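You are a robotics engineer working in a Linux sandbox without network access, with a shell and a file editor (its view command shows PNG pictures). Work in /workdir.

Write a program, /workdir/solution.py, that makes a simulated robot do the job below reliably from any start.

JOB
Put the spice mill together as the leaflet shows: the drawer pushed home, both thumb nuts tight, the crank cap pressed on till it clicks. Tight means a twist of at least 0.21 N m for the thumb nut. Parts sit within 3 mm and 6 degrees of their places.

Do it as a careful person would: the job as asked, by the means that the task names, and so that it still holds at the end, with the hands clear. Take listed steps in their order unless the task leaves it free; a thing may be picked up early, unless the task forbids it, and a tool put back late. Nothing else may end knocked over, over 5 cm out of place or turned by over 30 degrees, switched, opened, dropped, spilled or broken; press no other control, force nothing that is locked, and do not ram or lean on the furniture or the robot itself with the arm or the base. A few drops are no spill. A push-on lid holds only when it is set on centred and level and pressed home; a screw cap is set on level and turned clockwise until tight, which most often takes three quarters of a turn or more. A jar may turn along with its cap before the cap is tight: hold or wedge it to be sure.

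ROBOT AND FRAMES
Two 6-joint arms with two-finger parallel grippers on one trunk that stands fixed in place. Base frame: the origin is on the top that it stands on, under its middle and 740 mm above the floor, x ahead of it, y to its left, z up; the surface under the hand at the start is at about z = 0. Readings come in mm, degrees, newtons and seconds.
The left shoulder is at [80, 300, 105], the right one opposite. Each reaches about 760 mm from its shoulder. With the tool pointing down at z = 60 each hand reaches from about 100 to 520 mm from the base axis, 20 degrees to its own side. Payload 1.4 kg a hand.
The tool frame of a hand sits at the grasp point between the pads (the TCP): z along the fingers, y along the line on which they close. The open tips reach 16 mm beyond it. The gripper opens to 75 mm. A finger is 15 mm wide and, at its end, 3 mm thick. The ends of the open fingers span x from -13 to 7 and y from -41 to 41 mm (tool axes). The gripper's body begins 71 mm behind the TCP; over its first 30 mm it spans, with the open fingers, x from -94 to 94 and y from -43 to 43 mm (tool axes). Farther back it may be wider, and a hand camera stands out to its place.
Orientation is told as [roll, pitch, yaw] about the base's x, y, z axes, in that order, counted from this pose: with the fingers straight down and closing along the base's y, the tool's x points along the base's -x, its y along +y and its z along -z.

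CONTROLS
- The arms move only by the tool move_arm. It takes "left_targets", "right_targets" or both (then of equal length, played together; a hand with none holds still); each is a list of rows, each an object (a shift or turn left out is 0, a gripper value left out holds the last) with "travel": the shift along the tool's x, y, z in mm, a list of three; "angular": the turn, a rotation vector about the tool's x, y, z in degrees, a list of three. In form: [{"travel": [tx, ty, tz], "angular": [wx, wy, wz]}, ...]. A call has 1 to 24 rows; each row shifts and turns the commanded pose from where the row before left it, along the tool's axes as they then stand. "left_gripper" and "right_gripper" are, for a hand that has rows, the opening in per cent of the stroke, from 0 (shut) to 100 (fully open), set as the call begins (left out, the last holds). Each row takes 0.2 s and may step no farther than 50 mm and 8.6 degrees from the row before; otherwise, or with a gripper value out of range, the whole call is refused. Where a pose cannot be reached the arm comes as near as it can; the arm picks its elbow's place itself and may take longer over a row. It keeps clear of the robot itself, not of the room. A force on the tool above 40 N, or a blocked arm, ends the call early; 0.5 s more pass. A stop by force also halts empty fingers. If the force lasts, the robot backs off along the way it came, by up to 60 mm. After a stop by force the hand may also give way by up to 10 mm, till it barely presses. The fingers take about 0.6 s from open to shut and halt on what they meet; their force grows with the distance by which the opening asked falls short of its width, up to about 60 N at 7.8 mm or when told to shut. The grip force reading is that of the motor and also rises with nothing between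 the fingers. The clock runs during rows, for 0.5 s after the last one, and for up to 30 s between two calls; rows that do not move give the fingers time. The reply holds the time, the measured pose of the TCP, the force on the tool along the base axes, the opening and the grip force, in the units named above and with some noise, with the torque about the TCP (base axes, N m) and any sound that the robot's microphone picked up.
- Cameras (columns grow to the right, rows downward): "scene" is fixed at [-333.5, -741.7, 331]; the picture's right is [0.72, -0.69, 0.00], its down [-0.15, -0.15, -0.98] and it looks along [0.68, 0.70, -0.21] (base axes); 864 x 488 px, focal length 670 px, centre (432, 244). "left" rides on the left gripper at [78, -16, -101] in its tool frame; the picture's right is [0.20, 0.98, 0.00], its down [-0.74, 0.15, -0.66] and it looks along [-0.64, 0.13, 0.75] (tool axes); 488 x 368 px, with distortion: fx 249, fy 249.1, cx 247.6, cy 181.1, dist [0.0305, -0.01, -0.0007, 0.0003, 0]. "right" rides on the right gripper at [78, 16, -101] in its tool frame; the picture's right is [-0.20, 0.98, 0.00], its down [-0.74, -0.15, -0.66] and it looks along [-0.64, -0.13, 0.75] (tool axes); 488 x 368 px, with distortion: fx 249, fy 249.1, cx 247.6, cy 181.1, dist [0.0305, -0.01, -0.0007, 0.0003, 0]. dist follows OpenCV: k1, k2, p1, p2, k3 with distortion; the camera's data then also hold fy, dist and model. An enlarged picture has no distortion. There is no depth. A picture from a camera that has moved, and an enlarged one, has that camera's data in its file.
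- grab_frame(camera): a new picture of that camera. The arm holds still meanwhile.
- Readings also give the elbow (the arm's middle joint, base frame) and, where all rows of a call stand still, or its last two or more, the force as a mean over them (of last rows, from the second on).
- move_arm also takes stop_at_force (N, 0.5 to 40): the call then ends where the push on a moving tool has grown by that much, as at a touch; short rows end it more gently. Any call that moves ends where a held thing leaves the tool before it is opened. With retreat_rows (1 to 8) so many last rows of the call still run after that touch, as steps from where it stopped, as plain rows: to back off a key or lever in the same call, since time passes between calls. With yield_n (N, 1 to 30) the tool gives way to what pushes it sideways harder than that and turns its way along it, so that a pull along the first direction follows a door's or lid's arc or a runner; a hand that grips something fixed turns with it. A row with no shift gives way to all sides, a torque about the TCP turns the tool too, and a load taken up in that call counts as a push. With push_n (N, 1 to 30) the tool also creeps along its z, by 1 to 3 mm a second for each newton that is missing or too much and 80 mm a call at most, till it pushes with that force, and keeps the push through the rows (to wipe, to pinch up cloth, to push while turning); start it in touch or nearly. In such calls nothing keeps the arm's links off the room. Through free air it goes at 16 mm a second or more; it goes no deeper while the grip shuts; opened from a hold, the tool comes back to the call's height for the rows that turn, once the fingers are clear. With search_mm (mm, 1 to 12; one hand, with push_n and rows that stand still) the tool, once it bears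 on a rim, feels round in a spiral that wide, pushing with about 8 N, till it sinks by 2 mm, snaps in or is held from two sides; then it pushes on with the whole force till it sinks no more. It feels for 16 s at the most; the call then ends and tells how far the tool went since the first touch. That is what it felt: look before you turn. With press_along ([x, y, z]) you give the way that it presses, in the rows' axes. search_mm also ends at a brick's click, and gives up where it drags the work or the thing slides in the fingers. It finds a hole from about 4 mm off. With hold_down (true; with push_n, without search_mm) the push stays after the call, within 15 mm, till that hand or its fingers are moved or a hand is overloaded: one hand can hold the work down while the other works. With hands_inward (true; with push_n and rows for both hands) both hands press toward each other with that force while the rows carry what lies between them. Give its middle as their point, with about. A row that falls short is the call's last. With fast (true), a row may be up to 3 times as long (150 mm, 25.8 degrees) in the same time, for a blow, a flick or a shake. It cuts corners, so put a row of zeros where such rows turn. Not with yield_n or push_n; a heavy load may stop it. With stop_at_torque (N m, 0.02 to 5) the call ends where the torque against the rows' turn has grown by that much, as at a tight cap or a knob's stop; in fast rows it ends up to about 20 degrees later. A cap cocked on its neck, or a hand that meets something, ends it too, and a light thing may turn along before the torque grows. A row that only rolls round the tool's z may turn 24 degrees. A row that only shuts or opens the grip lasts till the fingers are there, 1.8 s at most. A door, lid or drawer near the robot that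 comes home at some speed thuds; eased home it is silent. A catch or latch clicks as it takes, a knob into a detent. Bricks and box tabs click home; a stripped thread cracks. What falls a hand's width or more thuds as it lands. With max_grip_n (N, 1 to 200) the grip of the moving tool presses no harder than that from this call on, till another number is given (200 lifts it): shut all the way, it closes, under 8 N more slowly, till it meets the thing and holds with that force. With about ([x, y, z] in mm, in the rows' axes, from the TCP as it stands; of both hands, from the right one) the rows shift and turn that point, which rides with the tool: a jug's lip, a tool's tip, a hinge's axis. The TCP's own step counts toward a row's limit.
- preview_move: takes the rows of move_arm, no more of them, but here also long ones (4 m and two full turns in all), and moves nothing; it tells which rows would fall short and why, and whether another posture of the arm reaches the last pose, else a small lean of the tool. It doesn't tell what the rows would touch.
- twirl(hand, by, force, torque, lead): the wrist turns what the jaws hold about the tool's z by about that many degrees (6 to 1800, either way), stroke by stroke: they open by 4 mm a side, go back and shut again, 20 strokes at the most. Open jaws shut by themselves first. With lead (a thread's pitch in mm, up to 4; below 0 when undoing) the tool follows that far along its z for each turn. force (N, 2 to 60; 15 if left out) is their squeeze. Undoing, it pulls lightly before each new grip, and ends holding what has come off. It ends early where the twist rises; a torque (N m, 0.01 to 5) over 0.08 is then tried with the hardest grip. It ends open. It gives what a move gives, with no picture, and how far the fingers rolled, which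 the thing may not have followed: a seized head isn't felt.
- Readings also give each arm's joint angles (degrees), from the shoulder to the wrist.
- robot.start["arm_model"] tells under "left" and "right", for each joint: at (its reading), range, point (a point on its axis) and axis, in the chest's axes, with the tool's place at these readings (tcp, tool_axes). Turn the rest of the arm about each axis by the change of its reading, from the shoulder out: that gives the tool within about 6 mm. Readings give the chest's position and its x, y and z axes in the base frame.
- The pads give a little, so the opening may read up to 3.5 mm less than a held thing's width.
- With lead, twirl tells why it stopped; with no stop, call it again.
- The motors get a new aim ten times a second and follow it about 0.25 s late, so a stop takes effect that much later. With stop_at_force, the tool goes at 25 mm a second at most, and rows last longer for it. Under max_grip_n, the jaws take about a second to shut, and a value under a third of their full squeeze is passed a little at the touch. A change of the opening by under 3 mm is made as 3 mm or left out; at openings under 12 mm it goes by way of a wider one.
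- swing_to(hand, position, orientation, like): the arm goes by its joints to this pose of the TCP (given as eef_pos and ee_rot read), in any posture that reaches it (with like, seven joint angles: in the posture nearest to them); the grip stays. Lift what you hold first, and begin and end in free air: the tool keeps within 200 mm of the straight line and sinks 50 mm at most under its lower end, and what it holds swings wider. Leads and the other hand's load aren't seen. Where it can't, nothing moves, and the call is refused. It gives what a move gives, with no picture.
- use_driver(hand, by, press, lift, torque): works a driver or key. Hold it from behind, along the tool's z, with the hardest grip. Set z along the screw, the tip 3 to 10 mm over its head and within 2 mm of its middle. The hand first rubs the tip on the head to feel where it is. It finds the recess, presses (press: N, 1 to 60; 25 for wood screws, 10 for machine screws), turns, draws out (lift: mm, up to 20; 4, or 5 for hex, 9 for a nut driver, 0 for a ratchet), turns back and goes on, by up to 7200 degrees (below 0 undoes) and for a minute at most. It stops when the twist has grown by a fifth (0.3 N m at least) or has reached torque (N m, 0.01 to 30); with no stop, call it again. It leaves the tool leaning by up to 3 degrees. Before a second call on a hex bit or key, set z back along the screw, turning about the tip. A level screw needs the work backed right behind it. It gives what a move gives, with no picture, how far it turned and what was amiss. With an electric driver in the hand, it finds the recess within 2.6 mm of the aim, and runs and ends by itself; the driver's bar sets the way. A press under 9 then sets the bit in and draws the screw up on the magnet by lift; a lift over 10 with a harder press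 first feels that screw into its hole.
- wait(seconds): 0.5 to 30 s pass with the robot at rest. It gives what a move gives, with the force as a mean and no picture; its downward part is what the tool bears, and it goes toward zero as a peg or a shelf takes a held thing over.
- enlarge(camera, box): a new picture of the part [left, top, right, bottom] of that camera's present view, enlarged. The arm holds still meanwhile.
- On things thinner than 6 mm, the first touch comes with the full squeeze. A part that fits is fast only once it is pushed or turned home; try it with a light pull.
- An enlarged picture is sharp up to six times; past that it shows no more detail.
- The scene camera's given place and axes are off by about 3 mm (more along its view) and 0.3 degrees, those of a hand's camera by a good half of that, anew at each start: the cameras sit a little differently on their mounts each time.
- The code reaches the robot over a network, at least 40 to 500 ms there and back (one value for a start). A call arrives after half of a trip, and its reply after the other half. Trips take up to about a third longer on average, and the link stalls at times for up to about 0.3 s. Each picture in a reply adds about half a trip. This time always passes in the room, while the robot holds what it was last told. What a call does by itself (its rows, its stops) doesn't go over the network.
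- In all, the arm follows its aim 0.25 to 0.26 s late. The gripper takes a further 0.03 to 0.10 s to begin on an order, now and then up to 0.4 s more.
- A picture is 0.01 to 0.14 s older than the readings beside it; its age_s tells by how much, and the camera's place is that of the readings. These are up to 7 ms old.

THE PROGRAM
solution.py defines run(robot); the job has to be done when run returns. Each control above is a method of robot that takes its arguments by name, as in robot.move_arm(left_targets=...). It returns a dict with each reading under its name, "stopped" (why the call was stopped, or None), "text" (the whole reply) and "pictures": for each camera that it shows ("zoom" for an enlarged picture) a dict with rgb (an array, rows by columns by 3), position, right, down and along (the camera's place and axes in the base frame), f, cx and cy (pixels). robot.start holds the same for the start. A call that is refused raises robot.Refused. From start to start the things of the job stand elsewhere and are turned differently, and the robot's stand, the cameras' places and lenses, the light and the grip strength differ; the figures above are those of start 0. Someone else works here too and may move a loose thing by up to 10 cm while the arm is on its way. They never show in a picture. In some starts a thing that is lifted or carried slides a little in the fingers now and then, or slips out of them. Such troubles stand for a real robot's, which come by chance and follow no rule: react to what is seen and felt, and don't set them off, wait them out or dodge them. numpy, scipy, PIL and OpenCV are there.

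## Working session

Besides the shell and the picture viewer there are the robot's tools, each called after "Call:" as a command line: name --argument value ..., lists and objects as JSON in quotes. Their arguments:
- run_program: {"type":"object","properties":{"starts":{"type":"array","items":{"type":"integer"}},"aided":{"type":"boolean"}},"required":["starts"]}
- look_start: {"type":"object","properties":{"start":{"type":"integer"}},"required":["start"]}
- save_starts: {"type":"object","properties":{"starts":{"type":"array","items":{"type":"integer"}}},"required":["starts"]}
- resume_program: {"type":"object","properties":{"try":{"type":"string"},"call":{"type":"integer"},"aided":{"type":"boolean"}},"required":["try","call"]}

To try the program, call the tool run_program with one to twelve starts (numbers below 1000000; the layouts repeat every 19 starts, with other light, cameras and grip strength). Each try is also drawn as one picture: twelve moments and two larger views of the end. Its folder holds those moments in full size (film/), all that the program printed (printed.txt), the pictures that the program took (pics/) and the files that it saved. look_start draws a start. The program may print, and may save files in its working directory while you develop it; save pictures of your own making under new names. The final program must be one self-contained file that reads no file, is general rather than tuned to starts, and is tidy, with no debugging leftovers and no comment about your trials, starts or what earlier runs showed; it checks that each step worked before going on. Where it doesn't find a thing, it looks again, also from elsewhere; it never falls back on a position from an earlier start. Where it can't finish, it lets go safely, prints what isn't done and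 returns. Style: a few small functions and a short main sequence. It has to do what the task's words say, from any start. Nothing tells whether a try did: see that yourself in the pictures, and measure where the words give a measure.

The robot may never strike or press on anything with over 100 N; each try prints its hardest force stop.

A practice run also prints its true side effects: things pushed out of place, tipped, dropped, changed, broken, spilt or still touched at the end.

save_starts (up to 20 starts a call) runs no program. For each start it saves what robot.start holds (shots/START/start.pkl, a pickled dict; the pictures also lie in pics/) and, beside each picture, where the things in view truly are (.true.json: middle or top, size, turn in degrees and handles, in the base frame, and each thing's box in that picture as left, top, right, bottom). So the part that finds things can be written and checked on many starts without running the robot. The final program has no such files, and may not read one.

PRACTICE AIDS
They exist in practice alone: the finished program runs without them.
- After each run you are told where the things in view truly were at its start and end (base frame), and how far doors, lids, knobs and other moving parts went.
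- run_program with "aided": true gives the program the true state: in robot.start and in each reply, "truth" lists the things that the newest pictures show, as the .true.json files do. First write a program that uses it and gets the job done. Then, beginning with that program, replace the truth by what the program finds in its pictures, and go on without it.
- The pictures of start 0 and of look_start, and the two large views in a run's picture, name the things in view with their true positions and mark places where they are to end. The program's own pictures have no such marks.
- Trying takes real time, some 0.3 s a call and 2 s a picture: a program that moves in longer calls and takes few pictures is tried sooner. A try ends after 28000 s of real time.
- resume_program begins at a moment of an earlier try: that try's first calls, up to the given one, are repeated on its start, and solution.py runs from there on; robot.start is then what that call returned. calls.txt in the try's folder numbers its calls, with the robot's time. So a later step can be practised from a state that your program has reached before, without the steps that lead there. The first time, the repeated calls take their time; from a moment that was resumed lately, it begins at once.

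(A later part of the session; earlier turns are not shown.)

```bash
cd /workdir; ls; wc -l src/*.py dev/*.py
```

```text
dev
pics
runs
shots
solution.py
src
start0
tt.py
   205 src/10_geometry.py
    65 src/20_models.py
   164 src/30_vision.py
   221 src/40_arm.py
    74 src/45_parts.py
   163 src/50_cell.py
   109 src/60_calibrate.py
   119 src/65_survey.py
    58 src/70_plan.py
    76 src/80_handle.py
   123 src/82_place.py
   124 src/85_finish.py
    40 dev/armfit.py
    24 dev/armfit2.py
    21 dev/armfit3.py
    91 dev/basic.py
     7 dev/build.py
    10 dev/cal0.py
     6 dev/cat.py
    35 dev/col.py
    20 dev/col2.py
    40 dev/dbg.py
    45 dev/h.py
  1501 dev/lib.py
    32 dev/metro.py
    66 dev/metro2.py
     7 dev/mill0.py
     9 dev/show.py
    16 dev/sv.py
    36 dev/sv2.py
    21 dev/t1.py
    37 dev/t10.py
    36 dev/t11.py
    25 dev/t12.py
    12 dev/t13.py
    22 dev/t14.py
    48 dev/t2.py
    16 dev/t3.py
    13 dev/t4.py
    11 dev/t5.py
    23 dev/t6.py
    29 dev/t7.py
    37 dev/t8.py
    20 dev/t9.py
    19 dev/truth.py
    11 dev/view.py
   118 dev/vis0.py
    34 dev/why.py
  4039 total
```

```bash
cd /workdir; cat src/00* src/10_geometry.py src/20_models.py 2>/dev/null
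```

```text
"""Puts the spice mill together with two arms and their hand cameras.

The arms are calibrated on the mill body, the parts are found by fitting their models to picture
edges, and each part is then picked, measured in the hand, lined up, put in place and checked.
Units are mm and degrees; poses are 4 x 4 matrices in the base frame, often stacked in arrays.
"""
from functools import cached_property

import cv2
import numpy as np
from numpy.lib.stride_tricks import sliding_window_view
from scipy.optimize import least_squares
from scipy.spatial import ConvexHull
from scipy.spatial.transform import Rotation

X, Y, Z = 0, 1, 2
UP = np.array([0.0, 0.0, 1.0])
RANDOM = np.random.default_rng(0)


class Trouble(Exception):
    """An attempt did not work out; the step may be tried again."""


# ---------------------------------------------------------------- geometry

def shift(x=0.0, y=0.0, z=0.0):
    x, y, z = np.broadcast_arrays(x, y, z)
    pose = np.tile(np.eye(4), x.shape + (1, 1))
    pose[..., :3, 3] = np.stack([x, y, z], -1)
    return pose


def turn(axis, degrees):
    angle = np.radians(degrees)
    pose = np.tile(np.eye(4), np.shape(angle) + (1, 1))
    i, j = (axis + 1) % 3, (axis + 2) % 3
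    pose[..., i, i] = pose[..., j, j] = np.cos(angle)
    pose[..., j, i], pose[..., i, j] = np.sin(angle), -np.sin(angle)
    return pose


def twist(motion, centre=(0, 0, 0)):
    """The pose that turns about centre by the rotation vector motion[3:] and shifts by motion[:3]."""
    pose = np.eye(4)
    pose[:3, :3] = Rotation.from_rotvec(motion[3:], degrees=True).as_matrix()
    pose[:3, 3] = np.add(motion[:3], centre) - pose[:3, :3] @ centre
    return pose


def untwist(pose):
    rotation = Rotation.from_matrix(pose[..., :3, :3]).as_rotvec(degrees=True)
    return np.concatenate([pose[..., :3, 3], rotation], -1)


def inverse(pose):
    out = np.array(pose)
    out[..., :3, :3] = np.swapaxes(pose[..., :3, :3], -1, -2)
    out[..., :3, 3:] = -out[..., :3, :3] @ pose[..., :3, 3:]
    return out


def apply(pose, points):
    points = np.asarray(points, float)
    if points.ndim == 1:
        return pose[..., :3, :3] @ points + pose[..., :3, 3]
    return points @ np.swapaxes(pose[..., :3, :3], -1, -2) + pose[..., None, :3, 3]


def length(vectors):
    return np.linalg.norm(vectors, axis=-1)


def unit(vectors):
    return vectors / (length(vectors)[..., None] + 1e-12)


def angle_between(a, b):
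    return np.degrees(np.arccos(np.clip((unit(a) * unit(b)).sum(-1), -1, 1)))


def swing(a, b, centre=(0, 0, 0)):
    """The least turn about centre that takes direction a to direction b."""
    return twist(np.r_[0, 0, 0, unit(np.cross(a, b) + 1e-9) * angle_between(a, b)], centre)


def combine(*stacks):
    """All products of one pose from each stack."""
    poses = np.eye(4)[None]
    for stack in stacks:
        poses = (poses[:, None] @ np.reshape(stack, (-1, 4, 4))[None]).reshape(-1, 4, 4)
    return poses


def box(x0, x1, y0, y1, z0, z1):
    return np.array([(x, y, z) for x in (x0, x1) for y in (y0, y1) for z in (z0, z1)], float)


def lathe(*profile, x=0.0, y=0.0):
    """Corners of a convex turned piece, from pairs of radius and height."""
    angles = np.radians(np.arange(0, 360, 10))
    return np.concatenate([np.c_[x + r * np.cos(angles), y + r * np.sin(angles), np.full(36, z)]
                           for r, z in profile])


def cylinder(radius, z0, z1, x=0.0, y=0.0):
    return lathe((radius, z0), (radius, z1), x=x, y=y)


class Shape:
    """Convex pieces less convex bores, with points along the edges that a camera may see."""

    def __init__(self, pieces, bores=(), step=1.5):
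        self.pieces = list(pieces)
        hulls = [ConvexHull(corners) for corners in [*pieces, *bores]]
        planes = [np.unique(hull.equations.round(6) + 0.0, axis=0) for hull in hulls]
        self.solids, self.bores = planes[:len(pieces)], planes[len(pieces):]
        corners = np.concatenate(self.pieces)
        self.low, self.high = corners.min(0), corners.max(0)
        self.middle, self.size = (self.low + self.high) / 2, length(self.high - self.low)
        rows = np.concatenate([self.edge_rows(hull, i >= len(pieces), step) for i, hull in enumerate(hulls)])
        rows = rows[abs(self.distance(rows[:, :3])) < 0.05]
        self.points, self.tangents, self.face_a, self.face_b = np.split(rows[:, :12], 4, axis=1)
        self.in_bore, self.sharp = rows[:, 12] > 0, (self.face_a * self.face_b).sum(1) < 0.85

    @staticmethod
    def edge_rows(hull, is_bore, step):
        rows, normals = [], hull.equations[:, :3]
        for i, neighbours in enumerate(hull.neighbors):
            for corner, j in enumerate(neighbours):
                if i < j and normals[i] @ normals[j] < (0.85 if is_bore else 0.99999):
                    a, b = hull.points[np.delete(hull.simplices[i], corner)]
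                    count = max(1, round(length(b - a) / step))
                    rest = np.r_[unit(b - a), normals[i], normals[j], is_bore]
                    along = (np.arange(count)[:, None] + 0.5) / count
                    rows.append(np.c_[a + (b - a) * along, np.tile(rest, (count, 1))])
        return np.concatenate(rows)

    def distance(self, points):
        def outside(planes):
            return (points @ planes[:, :3].T + planes[:, 3]).max(1)
        distance = np.min([outside(planes) for planes in self.solids], 0)
        for planes in self.bores:
            distance = np.maximum(distance, -outside(planes))
        return distance

    def hides(self, eye, points, grow=-0.12):
        """Which of the points the shape hides from the eye."""
        def span(planes, grow):
            rate = (points - eye) @ planes[:, :3].T + 1e-12
            meet = -(planes[:, :3] @ eye + planes[:, 3] - grow) / rate
            return np.where(rate < 0, meet, 0).max(1).clip(0), np.where(rate > 0, meet, 1).min(1).clip(None, 1)
        gaps = [span(planes, -grow) for planes in self.bores]
        hidden = np.zeros(len(points), bool)
        for planes in self.solids:
            enter, leave = span(planes, grow)
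            for gap_start, gap_end in gaps + gaps:
                enter = np.where((gap_start <= enter) & (gap_end > enter), gap_end, enter)
            hidden |= enter < leave
        return hidden

    def outline(self, eye, most=700):
        """Indices of the edge points that show as lines from the eye."""
        front_a, front_b = (((eye - self.points) * face).sum(1) > 0 for face in (self.face_a, self.face_b))
        index = np.flatnonzero(self.in_bore | (front_a != front_b) | (self.sharp & front_a))
        index = index[np.linspace(0, len(index) - 1, min(most, len(index))).astype(int)]
        return index[~self.hides(eye, self.points[index])]

    @cached_property
    def core(self):
        """Points spread through the inside."""
        points = RANDOM.uniform(self.low, self.high, (4000, 3))
        return points[self.distance(points) < -1][:60]

    def cloud(self, spacing):
        """Points spread over the edges, for collision tests."""
        return self.points[np.unique((self.points / spacing).round(), axis=0, return_index=True)[1]]


class Body:
    """A shape at a pose."""

    def __init__(self, shape, pose):
        self.shape, self.pose = shape, pose

    @property
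    def middle(self):
        return apply(self.pose, self.shape.middle)

    def distance(self, points, within=60.0):
        """Distance of the points from the body, exact only when it is less than within."""
        local = apply(inverse(self.pose), points)
        distance = np.maximum(self.shape.low - local, local - self.shape.high).max(-1)
        near = distance < within
        if near.any():
            distance[near] = self.shape.distance(local[near])
        return distance

    def hides(self, eye, points, grow=-0.12):
        back = inverse(self.pose)
        rays = unit(points - eye)
        near = length(np.cross(self.middle - eye, rays)) < self.shape.size / 2 + abs(grow)
        if near.any():
            near[near] = self.shape.hides(apply(back, eye), apply(back, points[near]), grow)
        return near


# ---------------------------------------------------------------- models

ROD_Y, ROD_TOP, SHAFT_TOP, DECK, BOARD_TOP = 48.0, 175.0, 199.0, 72.0, 12.0
RODS = (ROD_Y, -ROD_Y)


def drum(radius, z0, z1, bevel=0.5):
    return lathe((radius - bevel, z0), (radius, z0 + bevel), (radius, z1 - bevel), (radius - bevel, z1))


def mouth(radius, z, depth):
    """The chamfer of a bore that goes on from height z in the direction of depth."""
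    return lathe((radius + abs(depth), z), (radius, z + depth))


def tube(radius, bore, height):
    return Shape([drum(radius, 0, height)], [cylinder(bore, 0, height), mouth(bore, 0, 1), mouth(bore, height, -1)])


MILL = Shape(
    [box(-54.9, 54.9, -65.9, 65.9, 62.2, DECK), box(-94.4, 60.9, -71.4, 71.4, 3.2, 11.3),
     box(-51.4, 51.4, 30.5, 61.7, 11.3, 62.2), box(-51.4, 51.4, -61.7, -30.5, 11.3, 62.2),
     box(-50.75, -36.6, -35.2, 35.2, 71, DECK + 0.04), *(cylinder(2.75, DECK, ROD_TOP - 0.3, y=y) for y in RODS)],
    [cylinder(7.05, 62.2, DECK), *(cylinder(2.6, 62.2, DECK, x=x) for x in (15.5, -15.5))], step=2)
DRAWER = Shape(
    [box(0, 86.5, -28.2, 28.2, 0, 35.5), box(-5.6, 0, -35.7, 35.7, 0, 45.6),
     *(apply(shift(z=25.8) @ turn(Y, -90), piece)
       for piece in (cylinder(4.7, 5.6, 19), lathe((4.7, 18.2), (8.7, 21.8), (8.7, 35), (7.8, 36))))],
    [box(4.2, 83.3, -24.2, 24.2, 3, 35.5)], step=2)
BUSH = Shape([drum(6.5, 0, 9), drum(12, 8, 17)], [cylinder(4.3, 0, 17), mouth(4.3, 17, -1.2)], step=1)
SHAFT = Shape([lathe((2.7, 0), (4, 1.7), (4, 14)), lathe((16, 14), (6.6, 36)), cylinder(4, 36, 115.5),
               cylinder(3.4, 115.5, 122), lathe((2.45, 122), (2.45, 130.7), (1.5, 132))], step=1)
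SQUARE = Shape([cylinder(4, 105, 115.5), box(-2.85, 2.85, -2.85, 2.85, 115.5, 122)], step=0.4)
BURR = Shape([drum(29, 0, 38), box(-11, 11, -60, 60, 0, 8)],
             [cylinder(19.9, 0, 38), cylinder(26, 32, 38), *(cylinder(3.75, 0, 8, y=y) for y in RODS)])
HOPPER = Shape([drum(25.3, 0, 48)], [cylinder(22.1, 0, 48)])
PILLAR, SPACER, RING = tube(8, 3.5, 72), tube(9, 4.5, 14), tube(17, 4.5, 9)
BRIDGE = Shape([box(-11, 11, -60, 60, 0, 8)], [cylinder(4.5, 0, 8), *(cylinder(3.5, 0, 8, y=y) for y in RODS)])
NUT = Shape([drum(8, 0, 5), drum(14, 4, 14)], [cylinder(3.3, 0, 14), mouth(3.3, 0, 1), mouth(3.3, 14, -1)], step=1)
CRANK = Shape([box(-11, 11, -11, 11, 0, 8), box(-7, 7, -77, -10, 0, 8), cylinder(5, 8, 16, y=-69.3),
               lathe((5, 14.5), (11.7, 26), (11.7, 34.6), (10.7, 37.8), (3.8, 42), y=-69.3)],
              [box(-3.3, 3.3, -3.3, 3.3, 0, 8)])
CAP = Shape([lathe((9.5, 0), (10, 0.5), (10, 13), (5, 17))], [cylinder(2.9, 0, 9), mouth(2.9, 0, 1)], step=1)

BOARD = box(-145, 145, -120, 120, 2, BOARD_TOP)
BURR_BOARD = Shape([BOARD, cylinder(11.6, BOARD_TOP, 20.3, -90, -70), cylinder(9, BOARD_TOP, 28, 90, -70)], step=4)
PARTS_BOARD = Shape([BOARD, *(box(x - 20, x + 20, y - 3.8, y + 3.8, BOARD_TOP, 20)
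                              for x, y in ((-100, 60), (-100, 0), (35, 55), (35, -5))),
                     *(cylinder(2.75, BOARD_TOP, 40, 100, y) for y in (-20, -80))], step=4)
UNSEEN = Shape([box(110, 600, -750, 750, 0, 150)], step=99)
BACKDROP = Shape([np.array([(x + 0.5 * z, y, z) for x in (140, 400) for y in (-600, 600) for z in (0, 330)])], step=99)
STAND = Shape([cylinder(58, 0, 120), np.r_[cylinder(32, 90, 100), cylinder(32, 540, 550, x=-160)],
               *(box(12, 108, y - 112, y + 112, 0, 22) for y in (300, -300))], step=99)

FINGER_Z, FINGER_BACK, FINGER_THICK = (-80, -50, -33, -10, 16), (-98, -98, -60, -30, -6), (25, 25, 18, 7, 2.2)
FINGER_RIBS = [box(x, 6, 0, thick, z, z) for z, x, thick in zip(FINGER_Z, FINGER_BACK, FINGER_THICK)]
FINGERS = [Shape([np.concatenate(ribs) * (1, side, 1) for ribs in (FINGER_RIBS[:4], FINGER_RIBS[3:])], step=99)
           for side in (1, -1)]
PALM = Shape([box(-98, 7, -43, 43, -90, -57)], step=99)
LIMBS = [Shape(pieces, step=99) for pieces in (
    [box(-70, 50, -50, 50, -105, 50)], [box(-45, 45, -45, 45, -264, 45)],
    [np.r_[box(-92, -12, -40, 40, -250, -215), box(-42, 42, -42, 42, 0, 42)]], [box(-110, 42, -42, 42, -74, 42)],
    [cylinder(38, -205, -90, x=-44), box(-108, 0, -24, 24, -124, -90), box(0, 108, -38, 38, -132, -84)])]
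```

```bash
cd /workdir; cat src/30_vision.py src/40_arm.py
```

```text
# ---------------------------------------------------------------- pictures

MARGIN = 100


def with_margin(maps):
    return np.pad(np.float32(maps), ((0, 0), (MARGIN, MARGIN), (MARGIN, MARGIN)))


def camera_pose(picture):
    left, _, right = np.linalg.svd(np.c_[picture["right"], picture["down"], picture["along"]])
    pose = shift(*picture["position"])
    pose[:3, :3] = left @ right
    return pose


class View:
    """A picture without distortion, the pose of its camera, and the hand that blocks part of it."""

    def __init__(self, picture, pose, blockers=()):
        self.pose, self.blockers, self.rgb = pose, list(blockers), picture["rgb"]
        self.focal = np.array([picture["f"], picture.get("fy", picture["f"])])
        self.centre = np.array([picture["cx"], picture["cy"]]) - 0.5
        self.size = np.array(self.rgb.shape[1::-1])
        if "dist" in picture:
            matrix = np.c_[np.diag(self.focal), self.centre].tolist() + [[0, 0, 1]]
            self.rgb = cv2.undistort(self.rgb, np.array(matrix, float), np.array(picture["dist"], float))
        tone = np.log(cv2.GaussianBlur(self.rgb.astype(np.float32), (0, 0), 0.9) + 25)
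        self.slopes = [cv2.Scharr(tone, -1, *order) / 32 for order in ((1, 0), (0, 1))]

    @property
    def eye(self):
        return self.pose[:3, 3]

    def project(self, points):
        local = (points - self.eye) @ self.pose[:3, :3]
        return local[..., :2] / local[..., 2:].clip(1) * self.focal + self.centre

    def rays(self, pixels):
        flat = (pixels - self.centre) / self.focal
        return np.concatenate([flat, np.ones_like(flat[..., :1])], -1) @ self.pose[:3, :3].T

    def pixels(self, size, point):
        """How many pixels a size in mm covers at the point."""
        return int(size * self.focal[0] / length(point - self.eye))

    def holds(self, pixels, border=3):
        return ((pixels > border) & (pixels < self.size - 1 - border)).all(-1)

    def sees(self, points, others=()):
        """Which points lie in the picture and are hidden neither by the hand nor by the others."""
        seen = self.holds(self.project(points))
        for body, grow in [(body, 0.8) for body in self.blockers] + [(body, -0.12) for body in others]:
            if seen.any():
                seen[seen] = ~body.hides(self.eye, points[seen], grow)
        return seen

    def edges(self, shape, pose, others=(), most=700):
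        """Indices of the shape's edge points that this view shows."""
        index = shape.outline(apply(inverse(pose), self.eye), most)
        return index[self.sees(apply(pose, shape.points[index]), others)]

    def lines(self, shape, pose, index):
        """Pixels of these edge points and the directions across their edges."""
        points = apply(pose, shape.points[index])
        pixels = self.project(points)
        along = unit(self.project(points + 0.1 * shape.tangents[index] @ pose[:3, :3].T) - pixels)
        return pixels, along[:, ::-1] * (-1, 1)

    @cached_property
    def edge_maps(self):
        """How clear an edge is at each pixel, for eight directions across it."""
        angles = np.arange(8, dtype=np.float32) * np.pi / 8
        return with_margin([cv2.GaussianBlur(saturate(contrast(*self.slopes, np.cos(a), np.sin(a))), (0, 0), 1) for a in angles])

    def match(self, pixels, across, reach):
        """How well edges through these pixels match the picture, for all shifts up to reach."""
        return sweep(self.edge_maps, (np.arctan2(across[:, 1], across[:, 0]) * 8 / np.pi).round().astype(int) % 8, pixels, reach)

    def best_turn(self, scores, pixel):
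        """The turn about the eye that moves the pixel by the shift with the best score."""
        offset = np.array(divmod(scores.argmax(), len(scores)))[::-1] - len(scores) // 2
        return swing(self.rays(pixel), self.rays(pixel + offset), self.eye)

    def snap(self, pixels, across, reach):
        """The nearest clear edge for each pixel, with a weight."""
        steps = np.arange(-int(2 * reach + 2), int(2 * reach + 2) + 1)
        spots = np.float32(pixels[:, None] + steps[:, None] * across[:, None])
        slopes = (cv2.remap(slope, spots, None, cv2.INTER_LINEAR) for slope in self.slopes)
        profile = contrast(*slopes, *np.float32(across.T[:, :, None, None]))
        before, here, after = profile[:, :-2], profile[:, 1:-1], profile[:, 2:]
        strength = saturate(here) * ((here > before) & (here >= after) & (here > 0.008))
        best = np.arange(len(pixels)), (strength * np.exp(-0.5 * (steps[1:-1] / reach) ** 2)).argmax(1)
        bend = np.minimum(before[best] - 2 * here[best] + after[best], -1e-9)
        offset = steps[1:-1][best[1]] + np.clip(0.5 * (before[best] - after[best]) / bend, -1, 1)
        return pixels + offset[:, None] * across, strength[best]


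def contrast(gx, gy, nx, ny):
    """How much the colour, with slopes gx and gy, changes in the direction n and not at right angles to it."""
    return length(gx * nx + gy * ny) - 0.7 * length(gy * nx - gx * ny)


def saturate(change):
    return change.clip(0) / (change.clip(0) + 0.03)


class Fit:
    """Moves bodies, as one, till their edges lie on those in the views.

    It gives the motion, a score from 0 to 1 and the information matrix of the motion about centre.
    spread is the expected shift and turn, and doubt is how far from the model edges are sought, in mm.
    """

    def __init__(self, views, bodies, centre, spread, doubt, others=()):
        prior = np.diag(1 / np.repeat(spread, 6 // len(spread)) ** 2.0)
        found, self.score, self.information = np.zeros(6), 0.0, prior
        widest = doubt * max(view.focal[0] / length(view.eye - centre) for view in views)
        for reach in [*np.geomspace(max(widest, 2), 1, 7), 1]:
            moved = [Body(body.shape, twist(found, centre) @ body.pose) for body in bodies]
            rows = [self.measure(view, body, [b for b in [*moved, *others] if b is not body], centre, reach)
                    for view in views for body in moved]
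            rows = np.concatenate(rows)
            if len(rows) < 12:
                break
            slope, miss, strength = rows[:, :6], rows[:, 6], rows[:, 7]
            for _ in range(4):
                weight = strength / (1 + (miss / (0.6 * reach)) ** 2) ** 2 / 4
                self.information = slope.T @ (slope * weight[:, None]) + prior
                step = -np.linalg.solve(self.information, slope.T @ (weight * miss) + prior @ found)
                found, miss = found + step, miss + slope @ step
            self.score = np.mean(strength * np.exp(-0.5 * miss ** 2))
        self.motion = twist(found, centre)

    @staticmethod
    def measure(view, body, others, centre, reach):
        index = view.edges(body.shape, body.pose, others)
        if not len(index):
            return np.zeros((0, 8))
        points = apply(body.pose, body.shape.points[index])
        pixels, across = view.lines(body.shape, body.pose, index)
        targets, strength = view.snap(pixels, across, reach)
        slope = np.stack([((view.project(points + d) - pixels) * across).sum(1) for d in np.eye(3) / 100], 1) * 100
        return np.c_[slope, np.radians(np.cross(points - centre, slope)), ((pixels - targets) * across).sum(1), strength]


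def sweep(maps, layers, pixels, reach):
    """The mean of the maps, which have a margin, at these layers and pixels, for all shifts up to reach."""
    windows = sliding_window_view(maps, (2 * reach + 1,) * 2, (1, 2))
    column, row = (pixels.round().astype(int) + MARGIN - reach).clip(0, np.array(windows.shape[2:0:-1]) - 1).T
    return windows[layers, row, column].mean(0)


def slide(view, bodies, reach, others=()):
    """The best score, and its turn about the eye, when the bodies' edges are slid over the picture."""
    lines = [view.lines(body.shape, body.pose, view.edges(
        body.shape, body.pose, [b for b in [*bodies, *others] if b is not body], 400)) for body in bodies]
    pixels, across = (np.concatenate(column) for column in zip(*lines))
    if len(pixels) < 12:
        return 0.0, np.eye(4)
    scores = view.match(pixels, across, min(reach, MARGIN))
    return scores.max(), view.best_turn(scores, pixels.mean(0))


# ---------------------------------------------------------------- arms

DOWN = turn(Y, 180)
UPPER_ARM, FOREARM, ELBOW_BEND, WRIST = 264.0, 252.24, 13.76, 74.0
FLANGE_TO_TCP = shift(44.0, 0, 166.1)
LIMITS = np.array([(-140, 140), (-52, 116), (30, 173), (-87, 87), (-87, 87), (-117, 117)], float)
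REST = np.array([0.0, -38, 102, 58, 0, 0])
FRICTION = np.array([0.33, 0.6, 0.3, 0.45, 0.35, 0.4])
STIFFNESS = np.array([1.4, 1.4, 1.4, 0.175, 0.175, 0.175])
STROKE = 75.0


def frames(joints):
    """Frames of shoulder, elbow, wrist, flange and tool, from the foot of the arm."""
    q = np.moveaxis(joints, -1, 0)
    shoulder = turn(Z, q[0]) @ shift(20, 0, 105)
    elbow = shoulder @ turn(Y, q[1]) @ shift(z=UPPER_ARM)
    wrist = elbow @ turn(Y, q[2] - ELBOW_BEND) @ shift(z=FOREARM)
    flange = wrist @ turn(Y, q[3] + ELBOW_BEND) @ shift(z=WRIST)
    return shoulder, elbow, wrist, flange, flange @ turn(X, -q[4]) @ turn(Z, -q[5]) @ FLANGE_TO_TCP


def joints_for(tool):
    """The joint angles for a tool pose given from the foot of the arm; nan where there are none."""
    x, y, z = np.moveaxis((tool @ inverse(FLANGE_TO_TCP))[..., :3, 3], -1, 0)
    heading = np.degrees(np.arctan2(y, x))
    axes = turn(Z, -heading) @ tool
    pitch = np.arctan2(axes[..., 0, 2], axes[..., 2, 2]) % (2 * np.pi)
    out, up = np.hypot(x, y) - 20 - WRIST * np.sin(pitch), z - 105 - WRIST * np.cos(pitch)
    cosine = (out ** 2 + up ** 2 - UPPER_ARM ** 2 - FOREARM ** 2) / (2 * UPPER_ARM * FOREARM)
    bend = np.arccos(np.where(abs(cosine) < 1, cosine, np.nan))
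    lean = np.arctan2(out, up) - np.arctan2(FOREARM * np.sin(bend), UPPER_ARM + FOREARM * cosine)
    rest = np.stack([lean, bend, pitch - lean - bend, np.arcsin(axes[..., 1, 2].clip(-1, 1)),
                     -np.arctan2(axes[..., 1, 0], axes[..., 1, 1])], -1)
    return np.concatenate([heading[..., None], np.degrees(rest) + (0, ELBOW_BEND, -ELBOW_BEND, 0, 0)], -1)


def leeway(joints):
    """Degrees to the nearest joint limit; negative out of reach."""
    return np.nan_to_num(np.minimum(joints - LIMITS[:, 0], LIMITS[:, 1] - joints).min(-1), nan=-99)


def sag(joints):
    """How far the links bend beyond the motors under their weight."""
    q = np.radians(np.moveaxis(joints, -1, 0))
    pitch = q[1] + q[2] + q[3]
    hand = 1.44 * np.sin(pitch)
    forearm = hand + 4.85 * np.sin(q[1] + q[2] - np.radians(ELBOW_BEND))
    sideways = np.sin(q[4]) * np.cos(pitch)
    return np.stack([0 * hand, 0.04 * (forearm + 8.2 * np.sin(q[1])), 0.07 * forearm, 0.2 * hand,
                     0.2 * sideways + 0.12 * np.tanh(10 * sideways), 0 * hand], -1)


def strain(joints, point, force):
    """How far the aims of the motors must lead for a force (N) at this point of the tool frame."""
    joints = np.asarray(joints)[..., None, :]
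    rates = apply(frames(joints + np.eye(6) / 10)[-1], point) - apply(frames(joints)[-1], point)
    return np.degrees(rates @ force) / 100 / STIFFNESS


def tool_steps(path):
    """The tool's shift and turn, in its own axes, from each row of joint angles to the next."""
    poses = frames(np.array(path))[-1]
    return untwist(inverse(poses[:-1]) @ poses[1:])


def strides(path):
    return length(tool_steps(path).reshape(-1, 2, 3))


class Arm:
    """One arm: its readings, its calibration, its hand camera and its plain moves."""

    ERROR_SIZES = np.r_[10, 10, 4, 1, 1, 0.1, [2.0] * 6, [1.2] * 3, [0.15] * 3]

    def __init__(self, robot, name):
        self.robot, self.name = robot, name
        side = 1 if name == "left" else -1
        self.foot, self.rest = shift(60, 300 * side, 0), REST + (25 * side, 0, 0, 0, 0, 0)
        self.errors, self.sightings = np.zeros(18), []
        self.leads, self.adrift = np.array([FRICTION, -FRICTION]), False
        self.load, self.in_hand = None, np.eye(4)
        self.note(robot.start)
        self.aim = self.goal = self.motors
        self.lens = robot.start["pictures"][name]
        self.mount = self.given_mount = inverse(self.foot @ frames(self.motors)[-1]) @ camera_pose(self.lens)

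    def note(self, reply):
        pose = shift(*reply[self.name + "_eef_pos"])
        pose[:3, :3] = Rotation.from_euler("xyz", reply[self.name + "_ee_rot"], degrees=True).as_matrix()
        self.motors = joints_for(inverse(self.foot) @ pose @ DOWN)
        self.gap, self.reply = reply[self.name + "_finger_gap"], reply
        if self.load:
            self.load.pose = self.tool @ self.in_hand

    @property
    def joints(self):
        """The motor angles less the play of the first joint."""
        return self.motors - (0.15 * np.tanh(10 * (self.aim[0] - self.motors[0])), 0, 0, 0, 0, 0)

    def links(self, joints, errors=None):
        errors = self.errors if errors is None else errors
        foot = self.foot @ twist(errors[:6])
        return [foot @ frame for frame in frames(joints + errors[6:12] + sag(joints))]

    @property
    def tool(self):
        return self.links(self.joints)[-1]

    def solve(self, tool):
        joints = joints_for(inverse(self.foot @ twist(self.errors[:6])) @ tool) - self.errors[6:12]
        return joints - sag(joints)

    def learn(self):
        """Fits the errors of the arm and of its camera's mount to the measured camera poses."""
        joints, cameras = (np.array(column) for column in zip(*self.sightings))

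        def misses(errors):
            expected = self.links(joints, errors)[-1] @ self.given_mount @ twist(errors[12:])
            miss = untwist(inverse(expected) @ cameras) / (0.6, 0.6, 0.6, 0.12, 0.12, 0.12)
            return np.r_[miss.ravel(), errors / self.ERROR_SIZES]
        self.errors = least_squares(misses, self.errors, loss="soft_l1", f_scale=2, max_nfev=30).x
        self.mount = self.given_mount @ twist(self.errors[12:])

    def hand(self, tool):
        """The fingers and the palm as bodies."""
        fingers = [Body(shape, tool @ shift(y=side * self.gap / 2)) for shape, side in zip(FINGERS, (1, -1))]
        return fingers + [Body(PALM, tool)]

    def bodies(self, joints):
        links = self.links(joints)
        return [Body(shape, frame) for shape, frame in zip(LIMBS, links)] + self.hand(links[-1])

    def picture(self, target=None, radius=0.0):
        """A view from the hand camera: the whole picture, or the part round a target, enlarged."""
        camera = self.tool @ self.mount
        if target is None:
            picture = self.robot.grab_frame(camera=self.name)["pictures"][self.name]
        else:
            lens = self.lens
            size, (x, y, depth) = np.array(lens["rgb"].shape[1::-1]), apply(inverse(camera), target)
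            half = size / 2 * np.clip(2 * lens["f"] * radius / max(depth, 1) / size[1], 1 / 6, 0.95)
            middle = np.clip(np.array([x, y]) / max(depth, 1) * lens["f"] + (lens["cx"], lens["cy"]), half, size - half)
            corners = [int(value) for value in np.r_[middle - half, middle + half]]
            picture = self.robot.enlarge(camera=self.name, box=corners)["pictures"]["zoom"]
        return View(picture, camera, self.hand(self.tool))

    def send(self, aims, opening=None, **options):
        """Commands the joint angles, one row each, after setting the opening (mm)."""
        aims = np.array([self.aim, *aims])
        counts = (strides(aims) / (48, 8.3)).max(1).astype(int) + 1
        aims = np.concatenate([np.linspace(a, b, count + 1)[1:] for a, b, count in zip(aims, aims[1:], counts)])
        rows = [{"travel": step[:3].tolist(), "angular": step[3:].tolist()} for step in tool_steps([self.aim, *aims])]
        for first in range(0, len(rows), 24):
            orders = {self.name + "_targets": rows[first:first + 24]}
            if opening is not None and first == 0:
                orders[self.name + "_gripper"] = float(np.clip(100 * opening / STROKE, 0, 100))
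            reply = self.robot.move_arm(**orders, **options)
            self.aim = np.array(aims[:first + 24][-1])
            self.note(reply)
            if reply["stopped"] or "out of reach" in reply["text"]:
                self.aim, self.goal, self.adrift = self.motors, self.motors, True
                raise Trouble(f"the {self.name} arm stopped: {reply['stopped'] or 'out of reach'}")

    def play(self, path, opening=None, push=(0, 0, 0), free=False, **options):
        """Follows the joint angles of the path, with aims that allow for friction, the load and a push (N).

        A move through free air also teaches the arm how far each joint has to be led either way.
        """
        path = np.array(path)
        rising = 0.5 + 0.5 * np.tanh(np.diff([self.joints, *path], axis=0) / 0.1)
        shares = np.stack([rising, 1 - rising], 1)
        aims = path + (shares * self.leads).sum(1)
        if self.load:
            aims += strain(path, apply(self.in_hand, self.load.shape.middle), self.load.weight * UP + push)
        self.goal = path[-1]
        self.send([*np.linspace(self.aim, aims[0], int(abs(aims[0] - self.aim).max() / 3) + 3)[1:-1], *aims],
                  opening, **options)
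        if free:
            self.leads = (self.leads + 0.35 * shares[-1] * (self.goal - self.joints).clip(-1, 1)).clip(-1.5, 1.5)

    def glide(self, *waypoints, pace=1.0):
        """Goes through the waypoints on straight lines in joint space."""
        path = [self.goal]
        for goal in waypoints:
            rows = 40 * (strides(np.linspace(path[-1], goal, 41)) / (33, 6)).max() / pace
            path += list(np.linspace(path[-1], goal, int(rows) + 2)[1:])
        self.play(path[1:], free=not self.adrift)
        if self.adrift:
            self.reset_aim()

    def line(self, *tools, step=10.0, **options):
        """Goes through the poses on straight lines."""
        poses = [self.tool]
        for tool in tools:
            start, way = poses[-1], untwist(inverse(poses[-1]) @ tool)
            rows = int(max(length(way[:3]), 3 * length(way[3:])) / step) + 1
            poses += [start @ twist(way * (k + 1) / rows) for k in range(rows)]
        path = self.solve(np.array(poses[1:]))
        if leeway(path).min() < -1:
            raise Trouble(f"the {self.name} arm cannot reach that far")
        self.play(path, **options)

    def reach(self, tool, tolerance=1.0, tries=3):
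        """Goes straight to the pose through free air, and nudges till it is there."""
        for _ in range(tries):
            self.line(tool, free=True)
            if length(untwist(inverse(tool) @ self.tool) * (1, 1, 1, 0.5, 0.5, 0.5)) < tolerance:
                return

    def reset_aim(self):
        """Commands the aim outright: after a stop it is known only roughly."""
        pose = self.foot @ frames(self.aim)[-1] @ DOWN
        angles = Rotation.from_matrix(pose[:3, :3]).as_euler("xyz", degrees=True)
        self.note(self.robot.swing_to(hand=self.name, position=pose[:3, 3].tolist(), orientation=angles.tolist()))
        self.adrift = False

    def grip(self, opening, **options):
        self.send([self.aim] * 2, opening, **options)
```

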